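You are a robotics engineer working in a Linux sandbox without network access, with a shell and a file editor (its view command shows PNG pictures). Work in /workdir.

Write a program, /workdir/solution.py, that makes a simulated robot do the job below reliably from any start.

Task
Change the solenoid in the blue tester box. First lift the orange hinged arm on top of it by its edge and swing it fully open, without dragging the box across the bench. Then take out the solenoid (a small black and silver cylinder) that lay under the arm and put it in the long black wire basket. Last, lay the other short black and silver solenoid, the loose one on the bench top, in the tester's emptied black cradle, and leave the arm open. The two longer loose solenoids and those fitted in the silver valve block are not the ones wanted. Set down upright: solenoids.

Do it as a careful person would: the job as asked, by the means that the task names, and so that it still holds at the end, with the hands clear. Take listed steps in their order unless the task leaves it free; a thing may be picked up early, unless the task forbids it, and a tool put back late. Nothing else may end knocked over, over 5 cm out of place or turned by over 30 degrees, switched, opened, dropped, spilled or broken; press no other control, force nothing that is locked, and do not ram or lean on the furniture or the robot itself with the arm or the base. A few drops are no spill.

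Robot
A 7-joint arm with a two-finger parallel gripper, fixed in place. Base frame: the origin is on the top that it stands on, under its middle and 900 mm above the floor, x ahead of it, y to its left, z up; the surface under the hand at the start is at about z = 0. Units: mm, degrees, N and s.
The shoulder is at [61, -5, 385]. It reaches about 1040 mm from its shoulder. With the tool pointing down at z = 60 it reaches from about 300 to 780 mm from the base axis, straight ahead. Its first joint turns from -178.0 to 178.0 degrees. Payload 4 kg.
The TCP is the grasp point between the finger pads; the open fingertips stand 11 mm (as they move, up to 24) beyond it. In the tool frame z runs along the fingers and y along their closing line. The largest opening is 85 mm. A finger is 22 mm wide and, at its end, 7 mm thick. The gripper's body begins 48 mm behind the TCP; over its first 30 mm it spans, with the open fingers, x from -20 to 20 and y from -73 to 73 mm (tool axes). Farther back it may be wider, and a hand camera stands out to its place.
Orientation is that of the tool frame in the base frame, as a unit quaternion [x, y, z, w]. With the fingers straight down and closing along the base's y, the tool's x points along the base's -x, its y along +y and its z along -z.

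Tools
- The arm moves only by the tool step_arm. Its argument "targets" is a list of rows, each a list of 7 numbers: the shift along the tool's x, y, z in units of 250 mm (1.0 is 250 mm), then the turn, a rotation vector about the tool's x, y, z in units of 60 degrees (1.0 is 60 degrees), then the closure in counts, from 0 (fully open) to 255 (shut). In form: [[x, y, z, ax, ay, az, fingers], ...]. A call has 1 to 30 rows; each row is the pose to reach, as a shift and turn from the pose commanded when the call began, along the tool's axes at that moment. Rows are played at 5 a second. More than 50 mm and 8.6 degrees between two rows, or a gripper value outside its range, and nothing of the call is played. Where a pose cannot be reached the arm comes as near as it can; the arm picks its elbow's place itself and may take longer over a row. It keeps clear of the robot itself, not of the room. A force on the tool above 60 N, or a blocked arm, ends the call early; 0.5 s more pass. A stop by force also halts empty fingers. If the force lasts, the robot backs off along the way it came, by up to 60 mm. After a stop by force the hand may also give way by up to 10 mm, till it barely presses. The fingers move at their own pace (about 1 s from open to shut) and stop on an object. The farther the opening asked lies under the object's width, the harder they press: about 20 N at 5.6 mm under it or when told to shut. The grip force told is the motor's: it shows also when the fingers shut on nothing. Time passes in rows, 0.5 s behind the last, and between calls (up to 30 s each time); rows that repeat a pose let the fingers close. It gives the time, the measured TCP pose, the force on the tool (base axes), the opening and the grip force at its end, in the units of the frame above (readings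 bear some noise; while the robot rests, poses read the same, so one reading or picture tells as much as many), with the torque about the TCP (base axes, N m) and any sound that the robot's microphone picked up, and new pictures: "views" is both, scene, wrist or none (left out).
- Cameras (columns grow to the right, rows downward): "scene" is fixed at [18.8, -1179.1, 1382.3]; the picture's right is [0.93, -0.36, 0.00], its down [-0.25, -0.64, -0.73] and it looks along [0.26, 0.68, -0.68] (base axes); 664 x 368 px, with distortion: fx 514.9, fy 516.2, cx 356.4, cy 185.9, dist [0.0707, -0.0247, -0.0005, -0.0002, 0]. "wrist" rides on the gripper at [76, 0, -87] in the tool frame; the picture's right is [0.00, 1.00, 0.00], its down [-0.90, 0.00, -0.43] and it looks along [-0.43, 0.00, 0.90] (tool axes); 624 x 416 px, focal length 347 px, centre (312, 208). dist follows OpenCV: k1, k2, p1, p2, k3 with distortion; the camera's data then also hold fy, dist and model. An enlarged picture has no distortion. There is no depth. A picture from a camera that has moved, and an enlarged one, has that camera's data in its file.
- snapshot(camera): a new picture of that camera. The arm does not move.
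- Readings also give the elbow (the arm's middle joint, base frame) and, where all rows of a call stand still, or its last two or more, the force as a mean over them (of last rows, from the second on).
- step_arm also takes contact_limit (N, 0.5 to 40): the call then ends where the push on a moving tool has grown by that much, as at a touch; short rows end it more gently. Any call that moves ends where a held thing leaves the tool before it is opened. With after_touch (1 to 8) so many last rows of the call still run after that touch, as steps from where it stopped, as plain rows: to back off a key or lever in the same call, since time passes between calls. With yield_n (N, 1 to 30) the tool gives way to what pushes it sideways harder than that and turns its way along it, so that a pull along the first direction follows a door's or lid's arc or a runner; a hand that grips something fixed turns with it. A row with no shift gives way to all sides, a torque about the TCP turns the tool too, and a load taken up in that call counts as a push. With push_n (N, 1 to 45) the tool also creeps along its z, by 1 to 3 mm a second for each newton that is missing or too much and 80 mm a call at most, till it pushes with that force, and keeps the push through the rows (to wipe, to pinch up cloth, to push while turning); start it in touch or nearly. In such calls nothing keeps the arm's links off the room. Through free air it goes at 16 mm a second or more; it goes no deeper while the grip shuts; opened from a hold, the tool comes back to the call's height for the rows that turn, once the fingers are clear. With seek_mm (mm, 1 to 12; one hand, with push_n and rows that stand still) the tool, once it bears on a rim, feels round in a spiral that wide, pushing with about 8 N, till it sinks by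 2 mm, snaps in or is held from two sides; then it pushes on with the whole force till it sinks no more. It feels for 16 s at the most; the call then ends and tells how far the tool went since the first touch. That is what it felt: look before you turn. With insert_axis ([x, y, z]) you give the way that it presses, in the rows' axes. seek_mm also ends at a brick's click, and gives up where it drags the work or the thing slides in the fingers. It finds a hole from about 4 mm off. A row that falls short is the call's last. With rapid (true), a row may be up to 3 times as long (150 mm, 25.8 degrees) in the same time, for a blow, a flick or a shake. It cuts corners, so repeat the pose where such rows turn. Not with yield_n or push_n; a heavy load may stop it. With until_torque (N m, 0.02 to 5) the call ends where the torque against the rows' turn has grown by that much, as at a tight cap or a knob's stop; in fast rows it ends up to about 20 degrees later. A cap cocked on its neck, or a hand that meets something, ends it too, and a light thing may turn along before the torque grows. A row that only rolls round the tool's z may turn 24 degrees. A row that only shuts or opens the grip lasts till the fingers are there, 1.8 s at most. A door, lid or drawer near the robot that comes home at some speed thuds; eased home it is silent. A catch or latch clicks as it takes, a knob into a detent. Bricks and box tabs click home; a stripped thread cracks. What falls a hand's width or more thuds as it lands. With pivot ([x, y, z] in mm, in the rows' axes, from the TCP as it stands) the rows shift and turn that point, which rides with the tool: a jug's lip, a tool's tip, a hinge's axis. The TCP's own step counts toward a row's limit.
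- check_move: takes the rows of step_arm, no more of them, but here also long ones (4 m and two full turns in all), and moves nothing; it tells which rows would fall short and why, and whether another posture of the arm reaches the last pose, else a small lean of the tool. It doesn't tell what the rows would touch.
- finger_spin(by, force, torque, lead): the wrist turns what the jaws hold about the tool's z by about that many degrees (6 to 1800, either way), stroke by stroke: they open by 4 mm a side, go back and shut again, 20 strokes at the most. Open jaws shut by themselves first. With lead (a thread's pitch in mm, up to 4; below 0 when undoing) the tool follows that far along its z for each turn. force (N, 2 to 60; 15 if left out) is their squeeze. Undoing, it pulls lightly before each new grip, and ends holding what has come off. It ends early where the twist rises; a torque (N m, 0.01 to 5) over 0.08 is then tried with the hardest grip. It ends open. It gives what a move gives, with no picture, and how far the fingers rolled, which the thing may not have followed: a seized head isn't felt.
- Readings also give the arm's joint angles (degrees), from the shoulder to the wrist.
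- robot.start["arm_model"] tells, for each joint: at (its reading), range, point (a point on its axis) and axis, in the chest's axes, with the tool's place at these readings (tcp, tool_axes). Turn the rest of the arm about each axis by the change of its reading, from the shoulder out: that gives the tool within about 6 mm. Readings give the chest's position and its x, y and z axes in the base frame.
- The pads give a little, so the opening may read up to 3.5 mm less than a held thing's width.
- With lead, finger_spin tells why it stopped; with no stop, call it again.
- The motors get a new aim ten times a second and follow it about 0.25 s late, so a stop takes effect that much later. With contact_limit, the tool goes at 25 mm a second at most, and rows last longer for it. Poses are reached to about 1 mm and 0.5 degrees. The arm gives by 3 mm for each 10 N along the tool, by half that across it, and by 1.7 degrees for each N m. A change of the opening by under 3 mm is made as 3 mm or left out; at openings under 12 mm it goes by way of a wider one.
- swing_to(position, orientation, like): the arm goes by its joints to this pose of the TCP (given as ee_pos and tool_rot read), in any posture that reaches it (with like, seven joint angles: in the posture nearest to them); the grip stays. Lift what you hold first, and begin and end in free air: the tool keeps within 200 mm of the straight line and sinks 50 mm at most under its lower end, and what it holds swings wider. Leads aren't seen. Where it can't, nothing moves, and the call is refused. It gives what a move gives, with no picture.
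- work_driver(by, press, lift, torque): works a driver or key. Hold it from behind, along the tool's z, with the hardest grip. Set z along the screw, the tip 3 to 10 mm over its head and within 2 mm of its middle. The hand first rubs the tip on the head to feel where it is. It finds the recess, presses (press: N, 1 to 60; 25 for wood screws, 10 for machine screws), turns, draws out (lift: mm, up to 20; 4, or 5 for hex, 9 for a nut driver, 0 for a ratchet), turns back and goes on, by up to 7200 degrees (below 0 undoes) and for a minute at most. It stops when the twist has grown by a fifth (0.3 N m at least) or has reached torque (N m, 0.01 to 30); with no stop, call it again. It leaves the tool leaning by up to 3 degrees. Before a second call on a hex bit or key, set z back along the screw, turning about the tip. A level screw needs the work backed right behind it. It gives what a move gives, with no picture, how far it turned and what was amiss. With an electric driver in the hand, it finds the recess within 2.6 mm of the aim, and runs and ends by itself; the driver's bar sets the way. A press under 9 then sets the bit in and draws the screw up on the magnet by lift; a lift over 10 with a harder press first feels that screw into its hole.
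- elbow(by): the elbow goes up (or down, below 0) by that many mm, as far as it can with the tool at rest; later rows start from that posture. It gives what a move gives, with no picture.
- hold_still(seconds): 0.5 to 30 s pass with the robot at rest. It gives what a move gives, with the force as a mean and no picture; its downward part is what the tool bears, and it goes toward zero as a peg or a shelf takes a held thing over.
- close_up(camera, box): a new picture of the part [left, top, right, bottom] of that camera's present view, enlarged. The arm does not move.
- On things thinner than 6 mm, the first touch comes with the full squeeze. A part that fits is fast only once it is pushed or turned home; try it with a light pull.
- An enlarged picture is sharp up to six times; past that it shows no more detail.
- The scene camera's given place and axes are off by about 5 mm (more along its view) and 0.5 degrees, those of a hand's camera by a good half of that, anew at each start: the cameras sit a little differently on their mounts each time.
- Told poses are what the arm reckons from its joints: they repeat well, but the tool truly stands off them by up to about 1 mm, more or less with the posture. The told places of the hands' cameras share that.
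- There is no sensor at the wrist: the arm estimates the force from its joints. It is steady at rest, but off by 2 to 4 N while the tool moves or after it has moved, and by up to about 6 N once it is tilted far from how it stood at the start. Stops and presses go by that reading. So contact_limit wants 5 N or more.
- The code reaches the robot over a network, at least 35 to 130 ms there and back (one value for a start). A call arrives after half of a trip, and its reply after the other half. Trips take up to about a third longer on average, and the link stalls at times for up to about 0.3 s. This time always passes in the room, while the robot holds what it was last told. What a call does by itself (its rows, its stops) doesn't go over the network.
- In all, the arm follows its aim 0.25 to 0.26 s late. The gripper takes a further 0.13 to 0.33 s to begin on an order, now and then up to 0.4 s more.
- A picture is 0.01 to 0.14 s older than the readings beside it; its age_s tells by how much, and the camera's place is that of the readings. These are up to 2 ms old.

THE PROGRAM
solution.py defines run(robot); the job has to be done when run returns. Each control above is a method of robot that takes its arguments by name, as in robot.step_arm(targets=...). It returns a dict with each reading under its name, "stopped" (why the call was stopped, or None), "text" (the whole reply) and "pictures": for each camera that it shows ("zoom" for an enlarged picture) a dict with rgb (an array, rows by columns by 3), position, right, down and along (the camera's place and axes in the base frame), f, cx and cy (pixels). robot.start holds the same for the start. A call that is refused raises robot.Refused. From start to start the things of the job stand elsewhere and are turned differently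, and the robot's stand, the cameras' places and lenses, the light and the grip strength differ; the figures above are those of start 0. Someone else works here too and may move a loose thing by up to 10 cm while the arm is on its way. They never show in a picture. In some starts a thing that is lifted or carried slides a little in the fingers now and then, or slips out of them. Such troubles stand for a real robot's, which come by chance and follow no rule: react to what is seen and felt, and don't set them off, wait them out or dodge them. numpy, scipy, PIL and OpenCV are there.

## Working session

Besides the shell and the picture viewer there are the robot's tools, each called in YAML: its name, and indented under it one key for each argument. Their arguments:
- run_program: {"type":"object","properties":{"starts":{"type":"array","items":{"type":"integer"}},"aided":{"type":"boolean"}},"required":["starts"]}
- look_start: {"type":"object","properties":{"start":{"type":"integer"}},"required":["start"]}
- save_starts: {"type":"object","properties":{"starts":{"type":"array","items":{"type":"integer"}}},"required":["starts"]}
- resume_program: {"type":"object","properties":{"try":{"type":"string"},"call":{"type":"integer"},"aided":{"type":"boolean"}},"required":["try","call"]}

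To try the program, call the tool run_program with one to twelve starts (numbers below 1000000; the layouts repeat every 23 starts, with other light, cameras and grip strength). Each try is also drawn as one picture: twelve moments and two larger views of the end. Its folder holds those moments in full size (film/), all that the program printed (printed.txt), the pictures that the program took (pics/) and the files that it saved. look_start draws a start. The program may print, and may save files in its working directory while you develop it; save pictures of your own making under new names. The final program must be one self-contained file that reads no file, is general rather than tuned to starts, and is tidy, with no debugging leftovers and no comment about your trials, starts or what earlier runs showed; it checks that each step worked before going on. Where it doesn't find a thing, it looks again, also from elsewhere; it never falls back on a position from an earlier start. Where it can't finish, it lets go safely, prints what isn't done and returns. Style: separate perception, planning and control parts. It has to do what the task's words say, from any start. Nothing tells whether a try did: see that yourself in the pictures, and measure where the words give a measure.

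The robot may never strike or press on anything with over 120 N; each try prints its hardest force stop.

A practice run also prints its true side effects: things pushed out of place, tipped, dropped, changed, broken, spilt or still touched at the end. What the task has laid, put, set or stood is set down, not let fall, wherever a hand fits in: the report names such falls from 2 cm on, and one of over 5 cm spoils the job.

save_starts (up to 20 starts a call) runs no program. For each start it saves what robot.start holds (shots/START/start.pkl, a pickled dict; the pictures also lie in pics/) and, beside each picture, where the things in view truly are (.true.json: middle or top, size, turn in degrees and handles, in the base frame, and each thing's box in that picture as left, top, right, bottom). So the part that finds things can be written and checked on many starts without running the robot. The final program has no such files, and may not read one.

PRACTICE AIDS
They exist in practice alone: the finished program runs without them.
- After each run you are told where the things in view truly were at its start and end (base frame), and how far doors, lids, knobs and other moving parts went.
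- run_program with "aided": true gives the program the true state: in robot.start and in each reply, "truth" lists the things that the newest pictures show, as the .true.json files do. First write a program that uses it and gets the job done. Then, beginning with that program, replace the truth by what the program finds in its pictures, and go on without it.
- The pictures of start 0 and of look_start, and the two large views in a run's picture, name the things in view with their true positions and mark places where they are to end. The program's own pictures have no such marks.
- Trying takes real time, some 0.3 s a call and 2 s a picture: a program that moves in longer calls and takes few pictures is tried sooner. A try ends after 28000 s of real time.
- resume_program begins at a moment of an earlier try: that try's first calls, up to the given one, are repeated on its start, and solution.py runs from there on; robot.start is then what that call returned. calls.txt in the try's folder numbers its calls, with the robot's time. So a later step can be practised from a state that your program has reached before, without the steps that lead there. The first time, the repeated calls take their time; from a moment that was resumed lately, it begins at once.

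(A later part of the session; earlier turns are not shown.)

```bash
kill -- -$(cat /tmp/bash_jobs.1000/4da49ab9abe9/pid); cd /workdir/dev; cat p5_plan.py
```

```text
# ======================================================================================
# Planning
# ======================================================================================

TRAVEL_HEIGHT = 250.0


class Kinematics:
    """The arm in its elbow-up posture, with the upper arm untwisted."""
    LIMITS = np.array([172, 122, 170, 143, 170, 114, 171])
    STRETCH_MARGIN, LEAST_WRIST_BEND = 5.0, 10.0

    def __init__(self, start):
        model = start["arm_model"]
        chest = Pose(np.array(start["chest position"]), np.array(start["chest axes"]).T)
        joints = chest.to_world(model["point"] + [model["tcp"]])
        self.shoulder = np.append(joints[0, :2], joints[1, 2])
        self.upper, self.fore, self.hand = (np.linalg.norm(joints[k + 2] - joints[k]) for k in (1, 3, 5))
        self.stretch = self.upper + self.fore - self.STRETCH_MARGIN

    def bearing(self, point):
        return azimuth(point - self.shoulder)

    def radius(self, point):
        return np.linalg.norm((point - self.shoulder)[:2])

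    def polar(self, bearing, radius, z):
        return self.shoulder * [1, 1, 0] + heading(bearing) * radius + UP * z

    def joints(self, tool):
        """Joint angles for a tool pose; None if it is out of reach or close to a limit."""
        wrist = tool.p - self.hand * tool.R[:, 2] - self.shoulder
        distance = np.linalg.norm(wrist)
        if not abs(self.upper - self.fore) < distance <= self.stretch:
            return None
        elbow = np.arccos((distance ** 2 - self.upper ** 2 - self.fore ** 2) / (2 * self.upper * self.fore))
        lift = np.arccos(wrist[2] / distance) - np.arctan2(self.fore * np.sin(elbow), self.upper + self.fore * np.cos(elbow))
        rest = (turn(UP, azimuth(wrist)) @ turn(Y, np.degrees(lift + elbow))).T @ tool.R @ np.diag([-1, -1, 1])
        angles = np.array([azimuth(wrist), np.degrees(lift), 0, np.degrees(elbow), -azimuth(rest[:, 2]),
                           np.degrees(np.arccos(np.clip(rest[2, 2], -1, 1))), -azimuth([-rest[2, 0], rest[2, 1]])])
        return angles if (np.abs(angles) <= self.LIMITS).all() and angles[5] >= self.LEAST_WRIST_BEND else None

    def reaches(self, *tools):
        return all(self.joints(tool) is not None for tool in tools)

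    def spin(self, tool):
        """The tool's turn about its own z, from where its x points away from the shoulder."""
        return self.to_polar(tool)[5]

    def to_polar(self, tool):
        """A pose as [bearing, radius, z] of the wrist, the lean (2) and the spin; none of them wraps in use."""
        wrist = tool.p - self.hand * tool.R[:, 2]
        local = turn(UP, -self.bearing(wrist)) @ tool.R
        lean = unit(np.cross(-UP, local[:, 2])) * np.degrees(np.arccos(np.clip(-local[2, 2], -1, 1)))
        spin = azimuth(Rotation.from_rotvec(-lean, degrees=True).apply(local[:, 0]))
        return np.array([self.bearing(wrist), self.radius(wrist), wrist[2], lean[0], lean[1], spin])

    def from_polar(self, values):
        bearing, radius, z, lean_x, lean_y, spin = values
        R = turn(UP, bearing) @ Rotation.from_rotvec([lean_x, lean_y, 0], degrees=True).as_matrix() @ pointing_down(spin)
        return Pose(self.polar(bearing, radius, z) + self.hand * R[:, 2], R)

    def raised(self, tool, z):
        """The tool brought up to this height, drawn towards the shoulder as far as the arm's reach asks."""
        tool = tool.at_height(max(z, tool.p[2]))
        wrist = tool.p - self.hand * tool.R[:, 2] - self.shoulder
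        excess = np.linalg.norm(wrist[:2]) - np.sqrt(max((self.stretch - 1) ** 2 - wrist[2] ** 2, 0))
        return tool.moved(-max(excess, 0) * heading(azimuth(wrist)))

    def route(self, start, goal):
        """Poses from start to goal that go round the base at travel height and keep the wrist within its turn."""
        first, last = (self.to_polar(self.raised(tool, TRAVEL_HEIGHT)) for tool in (start, goal))
        return [self.from_polar(values) for values in np.linspace(first, last, 13)] + [goal]


def in_steps(start, waypoints, mm, degrees):
    """Evenly paced poses through the waypoints, at most `mm` and `degrees` apart, slower at both ends."""
    poses = [start, *waypoints]
    lengths = [max(np.linalg.norm(b.p - a.p) / mm, angle_between(a.R, b.R) / degrees, 1e-6) for a, b in zip(poses, poses[1:])]
    marks = np.concatenate([[0], np.cumsum(lengths)])
    count = int(np.ceil(marks[-1]))
    pace = np.ones(count) if count < 4 else np.concatenate([[0.5], np.ones(count - 1), [0.5]])
    steps = []
    for mark in np.cumsum(pace) / pace.sum() * marks[-1]:
        k = min(np.searchsorted(marks, mark), len(lengths))
        a, b, share = poses[k - 1], poses[k], (mark - marks[k - 1]) / lengths[k - 1]
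        swing = Rotation.from_rotvec(Rotation.from_matrix(a.R.T @ b.R).as_rotvec() * share).as_matrix()
        steps.append(Pose(a.p + (b.p - a.p) * share, a.R @ swing))
    return steps


@dataclass(frozen=True)
class Fork:
    """The fingers as a loose fork round the orange arm's free edge, beside its knob."""
    skew: float
    OPENING, BESIDE_KNOB, BITE = 40.0, 30.0, 12.0

    def at(self, angle, depth=BITE, gap=0.0):
        """The tool in the tester's frame, with the edge `depth` inside the fork and `gap` off the lower finger."""
        lean = turn(X, np.interp(angle, (40, Tester.ARM_OPEN), (30, -5))) @ pointing_down(0)
        edge = Tester.arm_points([self.BESIDE_KNOB, Tester.ARM_LENGTH, -Tester.ARM_HALF_THICKNESS], angle)
        R = lean @ turn(Y, -self.skew)
        return Pose(edge + lean[:, 2] * depth - R[:, 2] * Hand.fingertip(self.OPENING) - R[:, 1] * (self.OPENING / 2 - gap), R)

    def path(self, angle):
        """From before the edge at this angle, onto it, and round to just short of the arm's stop."""
        sweep = [self.at(each) for each in np.linspace(angle, Tester.ARM_OPEN - 3, 27)]
        return [self.at(angle, -25, 3), self.at(angle, self.BITE - 1, 3), *sweep]


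@dataclass(frozen=True)
class Grip:
    """A way to hold a solenoid with the fingers closing along its axis."""
    centre: float   # along the solenoid, midway between the pads
    width: float
    hold: float     # from the TCP out to the solenoid's axis

    @staticmethod
    def by_ends(kind):
        return Grip(kind.middle[0], kind.length, Hand.fingertip(kind.length) - 5)

    @staticmethod
    def by_block(kind):
        """Less firm than by the ends, but the solenoid hangs out beyond the fingertips."""
        return Grip(0.0, kind.BLOCK_LENGTH, Hand.fingertip(kind.BLOCK_LENGTH) + kind.RADIUS + 1)

    @property
    def opening(self):
        return self.width + 14

    def held(self, side, lean):
        """The solenoid's pose in the tool frame: its nozzle along side * y, the hand leaning to its camera's side."""
        R = turn(Y, lean) @ np.column_stack([side * Y, side * X, -UP])
        return Pose(UP * self.hold - R[:, 0] * self.centre, R)


@dataclass(frozen=True)
class Grasp:
    grip: Grip
    tool: Pose
    held: Pose


def lift_over_rim(positions, orientations, boxes, margin):
    """How far each tool pose (in the basket's frame) has to rise for these boxes to pass down clear of the walls."""
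    rings = [rectangle_outline(Basket.HALF_LENGTH + out, Basket.HALF_WIDTH + out, Basket.RIM, 6)
             for out in (-1 - margin, Basket.WIRE + margin)]
    hooks = lattice((-162, 162), (-40, -33, 33, 40), [Basket.RIM])
    rim = np.vstack(rings + [hooks])
    rim = rim[np.abs(rim[:, 0] - positions[:, 0].mean()) < 140 + np.ptp(positions[:, 0]) / 2]
    starts = ((rim - positions[:, None]) @ orientations).astype(np.float32)
    upward = np.where(np.abs(orientations[:, None, 2]) < 1e-4, 1e-4, orientations[:, None, 2]).astype(np.float32)
    lift = np.full(len(positions), -np.inf)
    for low, high in np.asarray(boxes, np.float32):
        one, other = (low - starts) / upward, (high - starts) / upward
        near, far = np.minimum(one, other), np.maximum(one, other)
        enter = np.maximum(np.maximum(near[..., 0], near[..., 1]), near[..., 2])
        leave = np.minimum(np.minimum(far[..., 0], far[..., 1]), far[..., 2])
        lift = np.maximum(lift, np.where(enter < leave, -enter, -np.inf).max(1))
    return lift


@dataclass(frozen=True)
class SetDown:
    """A way into the basket: waypoints from above the rim down, and the gap left under the solenoid."""
    path: list
    gap: float
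    pitch: float
    lean: float


class Workplace:
    """What is known of the tester and the basket, and the poses planned from that."""
    ABOVE_GRASP = 50.0

    def __init__(self, arm):
        self.arm, self.tester, self.basket = arm, None, None

    def near_end_first(self, basket):
        """The basket's pose with its x running away from the robot or to the robot's right."""
        return basket if basket.R[:, 0] @ heading(self.arm.bearing(basket.p) - 45) > 0 else basket.turned(UP, 180)

    # ---- where things lie ----

    def in_basket(self, point):
        return self.basket is not None and bool(
            (np.abs(self.basket.to_local(point)[:2]) < (Basket.HALF_LENGTH, Basket.HALF_WIDTH)).all())

    def over_tester(self, point, margin=0.0):
        return bool((np.abs(self.tester.to_local(point)[:2]) < np.add((Tester.HALF_LENGTH, Tester.HALF_DEPTH), margin)).all())

    def resting(self, point):
        """The point at the height of the axis of a solenoid that lies there."""
        on_base = (np.abs(self.tester.to_local(point)[:2]) < (Tester.BASE_HALF_LENGTH, Tester.BASE_HALF_DEPTH)).all()
        floor = (Tester.CRADLE_FLOOR if on_base else Tester.TOP if self.over_tester(point)
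                 else Basket.FLOOR if self.in_basket(point) else 0.0)
        return np.append(point[:2], floor + Solenoid.RADIUS)

    def in_cradle(self, kind, pose):
        x, y, z = self.tester.to_local(pose.to_world(kind.middle))
        return (abs(x) < Tester.RAIL_HALF_LENGTH - kind.length / 2 + 2 and abs(y) < 6
                and abs(z - Tester.CRADLE_FLOOR - kind.RADIUS) < 4 and abs(wrap(pose.yaw - self.tester.yaw, 180)) < 12)

    # ---- poses to look from ----

    def survey_poses(self):
        """High views that between them cover the bench round the robot."""
        return [Pose(self.arm.polar(bearing, 430, 400), pointing_down(bearing)).turned(Y, 20) for bearing in (0, -45, -90, 45, 90)]

    def overview(self, point):
        """A high pose that has this place well inside the hand camera's picture."""
        bearing = self.arm.bearing(point)
        return self.arm.raised(Pose(point * [1, 1, 0] + heading(bearing) * 30, pointing_down(bearing)), 360)

    def calibration_poses(self, point):
        """Three views of a place, turned and raised enough to tell the camera's errors from the place's own."""
        bearing = self.arm.bearing(point)
        return [Pose(point + UP * height - heading(bearing + spin) * back, pointing_down(bearing + spin))
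                for spin, height, back in ((80, 110, 40), (0, 220, 20), (-80, 110, 40))]

    def view_of_basket(self, basket, mount):
        """A reachable pose with the camera as nearly over the basket's middle as may be, and all of it in view."""
        for along, across, z in sorted(lattice(range(0, -301, -20), range(0, -121, -20), (410, 440)),
                                       key=lambda place: np.hypot(place[0], 3 * place[1]) + place[2]):
            for swivel in (0, 25, 50):
                eye = basket.to_world([along, across, z])
                ahead = unit(basket.to_world([0, 0, Basket.RIM]) - eye)
                right = turn(UP, -swivel) @ basket.R[:, 0]
                right = unit(right - ahead * (right @ ahead))
                camera = Pose(eye, np.column_stack([right, np.cross(ahead, right), ahead])).turned(X, -9)
                if self.arm.reaches(camera * mount.inverse()):
                    return camera * mount.inverse()
        return None

    def view_of(self, point, mount):
        """A pose at travel height or above that has this place in good view."""
        if self.in_basket(point):
            return self.view_of_basket(self.basket, mount)
        from_front = Pose(self.tester.p + UP * TRAVEL_HEIGHT, pointing_down(self.tester.yaw - 90))
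        if self.over_tester(point) and self.arm.reaches(from_front):
            return from_front
        bearing, radius = self.arm.bearing(point), self.arm.radius(point)
        tool = Pose(self.arm.polar(bearing, max(radius - 30, 275), TRAVEL_HEIGHT), pointing_down(bearing))
        return self.arm.raised(tool.turned(Y, np.clip((radius - 650) / 8, 0, 30)), TRAVEL_HEIGHT)

    # ---- room for the hand ----

    def hand_is_clear(self, tool, opening):
        points = tool.to_world(hand_points(round(opening)))
        if points[:, 2].min() < (Basket.FLOOR if self.in_basket(tool.p) else 0) + 1:
            return False
        x, y, z = self.tester.to_local(points).T
        x = np.abs(x)
        behind_arm = (y - Tester.HINGE[1]) - (z - Tester.HINGE[2]) * np.tan(np.radians(Tester.ARM_OPEN - 90))
        hits = ((x < Tester.HALF_LENGTH + 3) & (np.abs(y) < Tester.HALF_DEPTH + 6) & (z < Tester.TOP + 1)
                | (x < Tester.BASE_HALF_LENGTH + 1) & (np.abs(y) < Tester.BASE_HALF_DEPTH + 1) & (z < Tester.CRADLE_FLOOR + 1)
                | (x < Tester.RAIL_HALF_LENGTH + 1) & (z < Tester.RAIL_TOP + 0.5)
                & (np.abs(np.abs(y) - Tester.RAIL_HALF_GAP - Tester.RAIL_WIDTH / 2) < Tester.RAIL_WIDTH / 2)
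                | (x < 57) & (behind_arm > -12) & (behind_arm < 30) & (z < Tester.HINGE[2] + Tester.ARM_LENGTH + 4))
        if hits.any():
            return False
        if self.basket is None or np.linalg.norm((tool.p - self.basket.p)[:2]) > 330:
            return True
        local = self.basket.inverse() * tool
        return lift_over_rim(local.p[None], local.R[None], Hand.boxes(opening), 1.0)[0] <= 0

    def admits(self, tool, grip):
        return (self.arm.reaches(tool, tool.moved(UP * self.ABOVE_GRASP))
                and all(self.hand_is_clear(tool, opening) for opening in (grip.opening, grip.width)))

    # ---- opening the tester ----

    def plan_opening(self, angle):
        """The fork's path from this opening angle on; None if the robot cannot reach all of it."""
        paths = ([self.tester * pose for pose in Fork(skew).path(angle)] for skew in (22, 11, 0))
        return next((path for path in paths if self.arm.reaches(*path)), None)

    # ---- into the cradle ----

    def cradle_poses(self, grip, held):
        """Tool poses that lay a solenoid held like this in the cradle: (cost, tool), cheapest first."""
        options = []
        middle = self.tester.to_world(UP * (Tester.CRADLE_FLOOR + Solenoid.RADIUS + 0.5))
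        for end, roll in itertools.product((0, 180), range(-130, 131, 5)):
            R = turn(UP, self.tester.yaw + end) @ turn(X, roll)
            tool = Pose(middle - R[:, 0] * grip.centre, R) * held.inverse()
            lean = np.degrees(np.arccos(np.clip(-tool.R[2, 2], -1, 1)))
            if lean <= 36:
                options.append((4 * abs(roll) + 0.3 * lean + 5 * (end != 0), tool))
        return sorted(options, key=lambda option: option[0])

    def plan_laying(self, grip, held):
        return next((option for option in self.cradle_poses(grip, held) if self.admits(option[1], grip)), (np.inf, None))

    def plan_grasp_for_cradle(self, kind, pose):
        """The grasp by the ends from which the solenoid can be laid in the cradle most nearly upright."""
        grip, roll = Grip.by_ends(kind), roll_of(pose)
        middle, options = pose.to_world(kind.middle), []
        for side, lean, pitch in itertools.product((1, -1), range(-35, 36, 5), (0, -5, 5, -10, 10)):
            held = grip.held(side, lean + side * roll)
            tool = pose * held.inverse()
            swing = turn(tool.R[:, 0], pitch)
            tool = Pose(middle + swing @ (tool.p - middle), swing @ tool.R)
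            cost = 0.3 * abs(lean) + 3 * abs(pitch) + 0.2 * max(abs(self.arm.spin(tool)) - 120, 0)
            options.append((cost, self.cradle_poses(grip, held)[0][0], Grasp(grip, tool, held)))
        best, best_cost = None, np.inf
        for cost, least_laying_cost, grasp in sorted(options, key=lambda option: option[0] + option[1]):
            if cost + least_laying_cost >= best_cost:
                break
            if self.admits(grasp.tool, grip):
                cost += self.plan_laying(grip, grasp.held)[0]
                if cost < best_cost:
                    best, best_cost = grasp, cost
        return best

    # ---- into the basket ----

    def plan_set_down(self, kind, grip, held, any_roll=False):
        """The hand is about as wide as the basket and the arm near full stretch: search place, turn and lean
        for the least fall. With any_roll the grasp is still to be chosen, and will make up for the lean."""
        entry_shift, entry_height, half_way = -20 * X, Basket.RIM + 35, 80.0
        axis = held.to_world([[kind.back, 0, 0], [kind.FRONT, 0, 0]])
        body = np.array([axis.min(0) - [13, 0, 12], axis.max(0) + [13, 0, 12]])
        boxes = np.vstack([Hand.boxes(grip.opening), [body]])
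        pads = np.vstack([corners(box) for width in (grip.width, grip.opening) for box in Hand.fingers(width)[[0, 1, 4, 5]]])
        shoulder = self.basket.to_local(self.arm.shoulder)

        def judge(rows):
            R = Rotation.from_euler("ZYX", rows[:, 2:], degrees=True).as_matrix() @ pointing_down(-90)
            p = np.column_stack([rows[:, :2], np.zeros(len(rows))]) - R[:, :, 2] * grip.hold
            rise, solenoid_up = R[:, 2], R[:, 2] @ held.R
            resting = Basket.FLOOR - (rise @ axis.T).min(1) + kind.RADIUS * np.sqrt(1 - solenoid_up[:, 0] ** 2)
            p[:, 2] = np.maximum.reduce([resting, Basket.FLOOR + 1 - (rise @ pads.T).min(1),
                                         p[:, 2] + lift_over_rim(p, R, boxes, 3.0)])
            gap, pitch = p[:, 2] - resting, np.abs(rows[:, 3])
            roll = 0 if any_roll else np.abs(np.degrees(np.arctan2(solenoid_up[:, 1], solenoid_up[:, 2])))
            entry = p + entry_shift + UP * (entry_height - resting - gap + grip.hold)[:, None]
            stretch = np.max([np.linalg.norm(place - self.arm.hand * R[:, :, 2] - shoulder, axis=1)
                              for place in (p, p + UP * half_way, entry)], 0)
            spin = np.abs(wrap(self.basket.yaw - 90 + rows[:, 2] - self.arm.bearing(self.basket.to_world([-90, 0, 0]))))
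            cost = (gap * (1 + pitch / 15) + 0.35 * pitch + 0.08 * np.abs(rows[:, 4]) + 0.05 * np.abs(rows[:, 2])
                    + 0.3 * roll + 2 * np.maximum(roll - 3, 0) + 5 * np.maximum(stretch - self.arm.stretch + 1, 0)
                    + np.maximum(spin - 164, 0) + 10 * np.maximum(np.abs(rows[:, 1]) - 28, 0))
            return cost, gap, p, R, entry

        random, best_row, best_cost = np.random.default_rng(0), None, np.inf
        for middle in ([-80, -10, 0, -3, 2], [-75, 10, 0, -12, 14]):
            spread = np.array([20, 10, 6, 8, 8])
            for _ in range(12):
                rows = middle + spread * random.standard_normal((160, 5))
                costs = judge(rows)[0]
                elite = rows[np.argsort(costs)[:16]]
                middle, spread = elite.mean(0), 0.4 * spread + 0.75 * elite.std(0)
                if costs.min() < best_cost:
                    best_row, best_cost = elite[0], costs.min()
        _, gap, p, R, entry = (values[0] for values in judge(best_row[None]))
        path = [self.basket * Pose(place, R) for place in (entry, p + UP * half_way, p)]
        DEBUG('set-down', grip.width, best_row, gap, best_cost)
        return SetDown(path, gap, abs(best_row[3]), best_row[4]) if self.arm.reaches(*path) else None

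    def plan_grasp_for_basket(self, kind, pose):
        """The grasp of an upright solenoid in the cradle: by its ends where that leaves next to no fall in the
        basket, else by its block. The camera faces away from the open arm."""
        side = 1 if (pose.R[:, 0] @ self.tester.R[:, 0]) < 0 else -1
        for grip, widest_gap in ((Grip.by_ends(kind), 10.0), (Grip.by_block(kind), 25.0)):
            plan = self.plan_set_down(kind, grip, grip.held(side, 0), any_roll=True)
            if plan is not None and plan.gap * (1 + plan.pitch / 25) <= widest_gap:
                held = grip.held(side, plan.lean)
                return Grasp(grip, pose * held.inverse(), held)
        return None


@functools.lru_cache(maxsize=None)
def hand_points(opening):
    """Points that fill the hand, closely on the fingers."""
    boxes = Hand.boxes(opening)
    steps = np.where(boxes[:, 1, 2] > 0, 4.0, 14.0)
    return np.vstack([lattice(*[np.linspace(low, high, int((high - low) / step) + 2) for low, high in box.T])
                      for box, step in zip(boxes, steps)])
```

```bash
cd /workdir/dev; cat p6_control.py p7_job.py
```

```text
# ======================================================================================
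# Control
# ======================================================================================

class Setback(Exception):
    """A step did not work, and may be tried again."""


class Dropped(Setback):
    """The held solenoid has left the fingers."""


class Blocked(Setback):
    """The hand met something on its way."""


class FellShort(Setback):
    """The arm did not get to a pose, with nothing in its way."""


class Failure(Exception):
    """The job cannot be finished."""


class Arm:
    """Moves the robot and takes its pictures."""
    ROWS_PER_CALL, TOUCH = 20, 7.0

    def __init__(self, robot):
        self.robot, self.reading = robot, robot.start
        self.kinematics = Kinematics(robot.start)
        self.first_tool, self.first_view = self.tool, View(robot.start["pictures"]["wrist"])
        self.mount = self.tool.inverse() * self.first_view.camera
        self.camera_error = np.zeros(6)
        self.closure, self.held_width = 0, None

    @property
    def tool(self):
        return Pose(np.array(self.reading["ee_pos"], float), Rotation.from_quat(self.reading["tool_rot"]).as_matrix())

    @property
    def opening(self):
        return self.reading["grip_width"]

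    # ---- moves ----

    def play(self, poses, **options):
        """One call of rows, given as poses in the base frame. Returns why it stopped, if it did."""
        here = self.tool
        rows = [[*(here.to_local(pose.p) / 250).tolist(),
                 *(Rotation.from_matrix(here.R.T @ pose.R).as_rotvec(degrees=True) / 60).tolist(), self.closure]
                for pose in poses + poses[-1:]]
        try:
            self.reading = self.robot.step_arm(targets=rows, views="none", **options)
        except self.robot.Refused as refusal:
            raise FellShort(f"a move was refused ({refusal})") from refusal
        if self.reading["stopped"]: DEBUG('stop', self.reading["stopped"][:60], self.tool.p, self.reading["force"])
        self.check_hold()
        return self.reading["stopped"]

    def check_hold(self):
        if self.held_width is not None and ("left the tool" in (self.reading["stopped"] or "")
                                            or self.opening < self.held_width - 5):
            self.held_width = None
            raise Dropped("the solenoid slipped out of the fingers")

    def move(self, waypoints, mm=35.0):
        """Through the waypoints to the last of them."""
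        poses = in_steps(self.tool, waypoints, mm, 7.5)
        for first in range(0, len(poses), self.ROWS_PER_CALL):
            part = poses[first:first + self.ROWS_PER_CALL]
            if self.play(part):
                raise Blocked("the hand met something")
            if np.linalg.norm(self.tool.p - part[-1].p) > 9 or angle_between(self.tool.R, part[-1].R) > 4:
                DEBUG('short', self.tool.p, part[-1].p, self.reading["joint angles"], self.reading["force"])
                raise FellShort("the arm could not get there")

    def feel(self, waypoints, limit=TOUCH):
        """Slowly through the waypoints, stopping at a touch. Returns the way left to the last of them."""
        poses = in_steps(self.tool, waypoints, 5.0, 3.0)
        for first in range(0, len(poses), self.ROWS_PER_CALL):
            if self.play(poses[first:first + self.ROWS_PER_CALL], contact_limit=limit):
                break
        return float(np.linalg.norm(self.tool.p - waypoints[-1].p))

    def settle(self, goal):
        """Take out what a long move has left of its error."""
        if np.linalg.norm(self.tool.p - goal.p) > 1.0 or angle_between(self.tool.R, goal.R) > 0.5:
            self.move([goal])

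    def swing(self, goal):
        """By the joints into the planning posture, in free air."""
        joints = self.kinematics.joints(goal)
        if joints is None:
            raise FellShort("a pose is out of reach")
        try:
            self.reading = self.robot.swing_to(position=goal.p.tolist(), like=joints.tolist(),
                                               orientation=Rotation.from_matrix(goal.R).as_quat().tolist())
        except self.robot.Refused as refusal:
            raise FellShort(f"a swing was refused ({refusal})") from refusal
        self.check_hold()
        if self.reading["stopped"]:
            raise Blocked("the hand met something")

    def travel(self, goal):
        """To a pose, by way of the travel height unless it is close by."""
        if np.linalg.norm((self.tool.p - goal.p)[:2]) < 25 and angle_between(self.tool.R, goal.R) < 20:
            self.move([goal])
        else:
            try:
                self.move(self.kinematics.route(self.tool, goal))
            except FellShort:
                self.rise(TRAVEL_HEIGHT + 50)
                self.swing(self.kinematics.raised(goal, TRAVEL_HEIGHT + 50))
                self.move([goal])
        self.settle(goal)

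    def rise(self, z, mm=25.0):
        self.move([self.kinematics.raised(self.tool, z)], mm)

    # ---- fingers ----

    def set_opening(self, opening):
        self.held_width, self.closure = None, Hand.counts(opening)
        for _ in range(3):
            if abs(self.opening - opening) > 2.5:
                self.play([self.tool] * 3)

    def grip(self, width):
        """Close on something of this width, and check that it is there."""
        self.closure = Hand.counts(width - 10)
        self.play([self.tool] * 7)
        DEBUG('grip', self.opening, self.reading["grasp_force"])
        if not width - 4 < self.opening < width + 2.5:
            raise Setback(f"the fingers closed to {self.opening:.0f} mm instead of {width:.0f}")
        self.held_width = self.opening

    # ---- pictures ----

    def as_view(self, camera, picture):
        if camera == "scene":
            return View(picture)
        return View(picture, self.camera_error, [self.tool.to_world(corners(box)) for box in Hand.fingers(self.opening)])

    def look(self, camera):
        return self.as_view(camera, self.robot.snapshot(camera=camera)["pictures"][camera])

    def close_up(self, camera, point, radius):
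        """An enlarged view that shows `radius` mm round a point."""
        view = View(self.robot.start["pictures"][camera])
        if camera == "wrist":
            point = self.first_tool.to_world(self.tool.to_local(point))
        half = np.clip(radius * view.pixels_per_mm(point) / view.size[1], 1 / 12, 1 / 2) * view.size
        middle = np.clip(view.project(point), half, view.size - half)
        box = np.round([*(middle - half), *(middle + half)]).astype(int).tolist()
        return self.as_view(camera, self.robot.close_up(camera=camera, box=box)["pictures"]["zoom"])


# ======================================================================================
# The job
# ======================================================================================

class Finder:
    """Takes the cameras to where things can be seen, and keeps the workplace up to date."""
    SURE, LIKELY = 5.4, 4.0  # scores of a solenoid's fit, from close by and from afar

    def __init__(self, arm, place):
        self.arm, self.place = arm, place

    def wide_views(self):
        """The fixed camera's view, then both cameras' from a row of high poses."""
        yield self.arm.look("scene")
        for pose in self.place.survey_poses():
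            self.arm.travel(pose)
            yield self.arm.look("wrist")
            yield self.arm.look("scene")

    # ---- the tester ----

    def measure_tester(self):
        plate_middle = Tester.arm_points([0, Tester.ARM_LENGTH / 2, Tester.ARM_HALF_THICKNESS], 0)
        for view in self.wide_views():
            rough = find_tester(view)
            if rough is None:
                continue
            self.arm.swing(self.place.overview(rough.to_world(plate_middle)))
            rough = find_tester(self.arm.look("wrist")) or rough
            point, pictures = rough.to_world(plate_middle), []
            for pose in self.place.calibration_poses(point):
                self.arm.move([pose])
                pictures.append(self.arm.close_up("wrist", point, 70).picture)
            tester, error, misfit = calibrate_on_tester(pictures, rough)
            DEBUG('tester', tester.p[:2], tester.yaw, error, misfit)
            if misfit < 0.6:
                self.place.tester, self.arm.camera_error = tester, error
                return
        raise Failure("the tester was not found")

    def check_tester(self):
        """Follow the tester if it has been shifted; the cradle has to be in the hand camera's view."""
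        tester = self.place.tester
        seen = refit_tester(self.arm.close_up("wrist", tester.to_world(UP * Tester.CRADLE_FLOOR), 75), tester)
        if seen is not None and (np.linalg.norm(seen.p - tester.p) > 2 or abs(wrap(seen.yaw - tester.yaw)) > 2):
            self.place.tester = seen

    def arm_angle(self):
        self.arm.travel(self.place.view_of(self.place.tester.p, self.arm.mount))
        angle, overlap = arm_angle(self.arm.look("wrist"), self.place.tester)
        DEBUG('arm', angle, overlap)
        if overlap < 0.5:
            raise Setback("the orange arm is not where it was")
        return angle

    # ---- the basket ----

    def measure_basket(self):
        known = [self.place.basket] if self.place.basket else []
        for guess in itertools.chain(known, (guess for view in self.wide_views() for guess in guess_baskets(view))):
            for _ in range(2):
                pose = self.place.view_of_basket(self.place.near_end_first(guess), self.arm.mount)
                if pose is None:
                    break
                self.arm.travel(pose)
                view = self.arm.look("wrist")
                basket = next(filter(None, (fit_basket(view, each) for each in guess_baskets(view)[:1] + [guess])), None)
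                if basket is None:
                    break
                if np.linalg.norm(basket.p - guess.p) < 50:
                    self.place.basket = self.place.near_end_first(basket)
                    return
                guess = basket
        raise Failure("the wire basket was not found")

    def check_rim(self):
        """From just above the basket: is its rim where it was measured? Takes up a small sideways error."""
        basket = self.place.basket
        seen = centre_on_rim(self.arm.look("wrist"), basket, basket.to_local(self.arm.tool.p)[0])
        self.place.basket = seen or basket
        return seen is not None

    # ---- the solenoids ----

    def fit_near(self, camera, kind, point, radius):
        centre = self.place.resting(point)
        view = self.arm.close_up(camera, centre, radius + 35)
        pose, score = search_solenoid(view, kind, centre, radius)
        DEBUG('fit', camera, kind.name[:3], radius, pose and pose.p, pose and pose.yaw, pose and roll_of(pose), score)
        return pose, score

    def seen_near(self, kind, point, radius):
        """The solenoid's pose if the hand camera, as it stands, shows it within `radius` of a point."""
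        pose, score = self.fit_near("wrist", kind, point, radius)
        if score > self.LIKELY and (radius > 40 or abs(self.place.resting(pose.p)[2] - pose.p[2]) > 1):
            pose, score = self.fit_near("wrist", kind, pose.p, 20)
        if score < self.SURE or (kind is NEW and self.place.in_basket(pose.p)):
            return None
        return pose.turned(X, -roll_of(pose)) if abs(roll_of(pose)) < 7 else pose

    def likely_places(self, kind):
        """Places where ever more views show something like this solenoid."""
        for view in self.wide_views():
            camera = "wrist" if view.hand else "scene"
            fits = []
            for point in small_things(view, Solenoid.RADIUS):
                fits.append(self.fit_near(camera, kind, point, 24))
                if fits[-1][1] > self.SURE:
                    break
            yield from (pose.p for pose, score in sorted(fits, key=lambda fit: -fit[1])[:3] if score > self.LIKELY)

    def locate(self, kind, hint):
        """The solenoid's pose, seen from close by. Looks first round the hint, if there is one."""
        hints = [(hint, (35, 130))] if hint is not None else []
        for point, radii in itertools.chain(hints, ((point, (35, 130)) for point in self.likely_places(kind))):
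            pose = self.place.view_of(point, self.arm.mount)
            if pose is None or not self.place.arm.reaches(pose):
                continue
            self.arm.travel(pose)
            found = next(filter(None, (self.seen_near(kind, point, radius) for radius in radii)), None)
            if found:
                return found
        raise Failure(f"the {kind.name} was not found")

    def in_hand(self, kind, held):
        """The solenoid's pose in the tool frame, as the hand camera shows it."""
        pose = self.arm.tool * held
        seen, score = refine_solenoid([self.arm.close_up("wrist", pose.to_world(kind.middle), 38)], kind, pose,
                                      (0, 0.8, 0.8, 0, 1.5, 3))
        DEBUG('in hand', pose.to_local(seen.p), Rotation.from_matrix(pose.R.T @ seen.R).as_rotvec(degrees=True), score)
        return held


class Job:
    ATTEMPTS = 10

    def __init__(self, robot):
        self.arm = Arm(robot)
        self.place = Workplace(self.arm.kinematics)
        self.finder = Finder(self.arm, self.place)
        self.last_seen = {OLD: None, NEW: None}
        self.grasp = None
        self.steps = [("open the orange arm", self.open_tester),
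                      ("put the old solenoid in the basket", self.remove_old),
                      ("lay the new solenoid in the cradle", self.fit_new),
                      ("leave the orange arm open", self.open_tester)]

    def run(self):
        try:
            while self.steps:
                self.persist(self.steps[0][1])
                self.steps.pop(0)
            print("Done: the old solenoid is in the basket, the new one in the cradle, and the arm is open.")
        except Failure as failure:
            print(f"Stopped, because {failure}. Not done: {'; '.join(name for name, _ in self.steps)}.")
        finally:
            self.withdraw()

    def persist(self, step):
        """Repeat a step, which looks and then acts, until its look finds the work done."""
        trouble = "a step had no effect"
        for _ in range(self.ATTEMPTS):
            try:
                self.put_back()
                if step():
                    return
            except Setback as setback:
                trouble = str(setback)
                print(f"Trying again: {trouble}.")
        raise Failure(trouble)

    # ---- the steps: each returns True once it sees that its work is done ----

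    def open_tester(self):
        if self.place.tester is None:
            self.finder.measure_tester()
        angle = self.finder.arm_angle()
        if angle > Tester.ARM_OPEN - 8:
            return True
        path = self.place.plan_opening(angle if angle > 8 else 0.0)
        if path is None:
            raise Failure("the orange arm is out of reach")
        self.arm.set_opening(Fork.OPENING)
        self.arm.travel(path[0].moved(UP * 40))
        self.arm.move(path[:1], 20)
        try:
            if self.arm.feel(path[1:2]) > 4:
                self.arm.move(path[:1], 10)
                raise Blocked("the fingers did not get round the orange arm's edge")
            self.arm.move(path[2:], 5.5)
        finally:
            self.arm.rise(self.arm.tool.p[2] + 70)
        self.arm.set_opening(Hand.WIDEST)
        return False

    def remove_old(self):
        if self.place.basket is None:
            self.finder.measure_basket()
            self.last_seen[OLD] = self.place.tester.p
        pose = self.look_for(OLD)
        if self.place.in_basket(pose.p) and tilt_of(pose) < 15:
            return True
        if self.place.in_cradle(OLD, pose) and tilt_of(pose) < 15:
            self.pick(OLD, pose, self.place.plan_grasp_for_basket)
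            self.set_in_basket(OLD)
        else:
            self.pick(OLD, pose, self.place.plan_grasp_for_cradle)
            self.lay_in_cradle(OLD)
        return False

    def fit_new(self):
        pose = self.look_for(NEW)
        if self.place.in_cradle(NEW, pose) and tilt_of(pose) < 15:
            return True
        self.pick(NEW, pose, self.place.plan_grasp_for_cradle)
        self.lay_in_cradle(NEW)
        return False

    # ---- handling a solenoid ----

    def look_for(self, kind):
        self.arm.rise(TRAVEL_HEIGHT)
        self.arm.set_opening(Hand.WIDEST)
        pose = self.finder.locate(kind, self.last_seen[kind])
        self.last_seen[kind] = pose.p
        return pose

    @contextlib.contextmanager
    def carrying(self, kind):
        """Note where the solenoid leaves the hand, whether it is let go or slips."""
        try:
            yield
        finally:
            if self.arm.held_width is None:
                self.last_seen[kind] = (self.arm.tool * self.grasp.held).p

    def pick(self, kind, pose, plan):
        """Take hold, after a last look from just above, and lift."""
        for _ in range(3):
            grasp = plan(kind, pose)
            if grasp is None:
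                raise Failure(f"the {kind.name} lies where the hand cannot take it")
            self.arm.set_opening(grasp.grip.opening)
            self.arm.travel(grasp.tool.moved(UP * Workplace.ABOVE_GRASP))
            planned, pose = pose, self.finder.seen_near(kind, pose.p, 12)
            if pose is None:
                raise Setback(f"the {kind.name} is no longer where it was")
            if np.linalg.norm(pose.p - planned.p) < 6 and angle_between(pose.R, planned.R) < 10:
                break
        else:
            raise Setback(f"the {kind.name} looks different each time")
        self.grasp = replace(grasp, tool=pose * grasp.held.inverse())
        above = self.grasp.tool.moved(UP * Workplace.ABOVE_GRASP)
        self.arm.move([above, self.grasp.tool.moved(UP * 30)], 20)
        try:
            if self.arm.feel([self.grasp.tool]) > 3:
                raise Blocked(f"the fingers met something beside the {kind.name}")
            self.arm.grip(grasp.grip.width)
        except Setback:
            self.let_go(above)
            raise
        with self.carrying(kind):
            self.arm.move([above], 12)

    def let_go(self, *way_out):
        self.arm.set_opening(self.grasp.grip.opening)
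        self.arm.move(way_out, 15)

    def lay_in_cradle(self, kind):
        with self.carrying(kind):
            self.arm.travel(self.laying_pose().moved(UP * 90))
            self.finder.check_tester()
            self.grasp = replace(self.grasp, held=self.finder.in_hand(kind, self.grasp.held))
            tool = self.laying_pose()
            self.arm.move([tool.moved(UP * 60), tool.moved(UP * 18)], 20)
            if self.arm.feel([tool.moved(-UP)]) > 8:
                self.arm.move([tool.moved(UP * 60)], 15)
                raise Blocked(f"the {kind.name} met something above the cradle")
            self.arm.set_opening(self.grasp.grip.opening)
        self.let_go(tool.moved(UP * Workplace.ABOVE_GRASP))

    def laying_pose(self):
        tool = self.place.plan_laying(self.grasp.grip, self.grasp.held)[1]
        if tool is None:
            raise Setback("there is no way into the cradle with this hold")
        return tool

    def set_in_basket(self, kind):
        with self.carrying(kind):
            for offset in (0, 0, 2.5, -2.5):
                plan = self.go_over_basket(kind)
                path = [pose.moved(self.place.basket.R[:, 1] * offset) for pose in plan.path]
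                try:
                    self.arm.move(path[:1], 15)
                    short = self.arm.feel(path[1:])
                    DEBUG('basket short', short, plan.gap, self.arm.reading["force"])
                    if short < 3 or plan.gap + short < 15:
                        self.arm.set_opening(self.grasp.grip.opening)
                        return
                finally:
                    let_go_at = self.arm.tool
                    self.arm.move([pose for pose in path[1::-1] if pose.p[2] > let_go_at.p[2]], 15)
        raise Blocked("the hand found no way down into the basket")

    def go_over_basket(self, kind):
        """Bring the held solenoid just above the rim, and plan the way down from what is seen there."""
        for _ in range(3):
            plan = self.place.plan_set_down(kind, self.grasp.grip, self.grasp.held)
            if plan is None:
                raise Failure("the basket is out of reach")
            self.arm.travel(plan.path[0])
            before = self.place.basket
            if self.finder.check_rim():
                self.finder.in_hand(kind, self.grasp.held)
                return replace(plan, path=[pose.moved(self.place.basket.p - before.p) for pose in plan.path])
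            self.finder.measure_basket()
        raise Setback("the basket's rim is not where it was measured")

    # ---- leaving things safe ----

    def put_back(self):
        """Set a solenoid that is still held down where it was taken."""
        if self.arm.held_width is not None:
            above = self.grasp.tool.moved(UP * Workplace.ABOVE_GRASP)
            self.arm.travel(above)
            self.arm.feel([self.grasp.tool])
            self.let_go(above)

    def withdraw(self):
        with contextlib.suppress(Setback):
            self.put_back()
        with contextlib.suppress(Setback):
            self.arm.rise(TRAVEL_HEIGHT + 50)


def run(robot):
    Job(robot).run()
```

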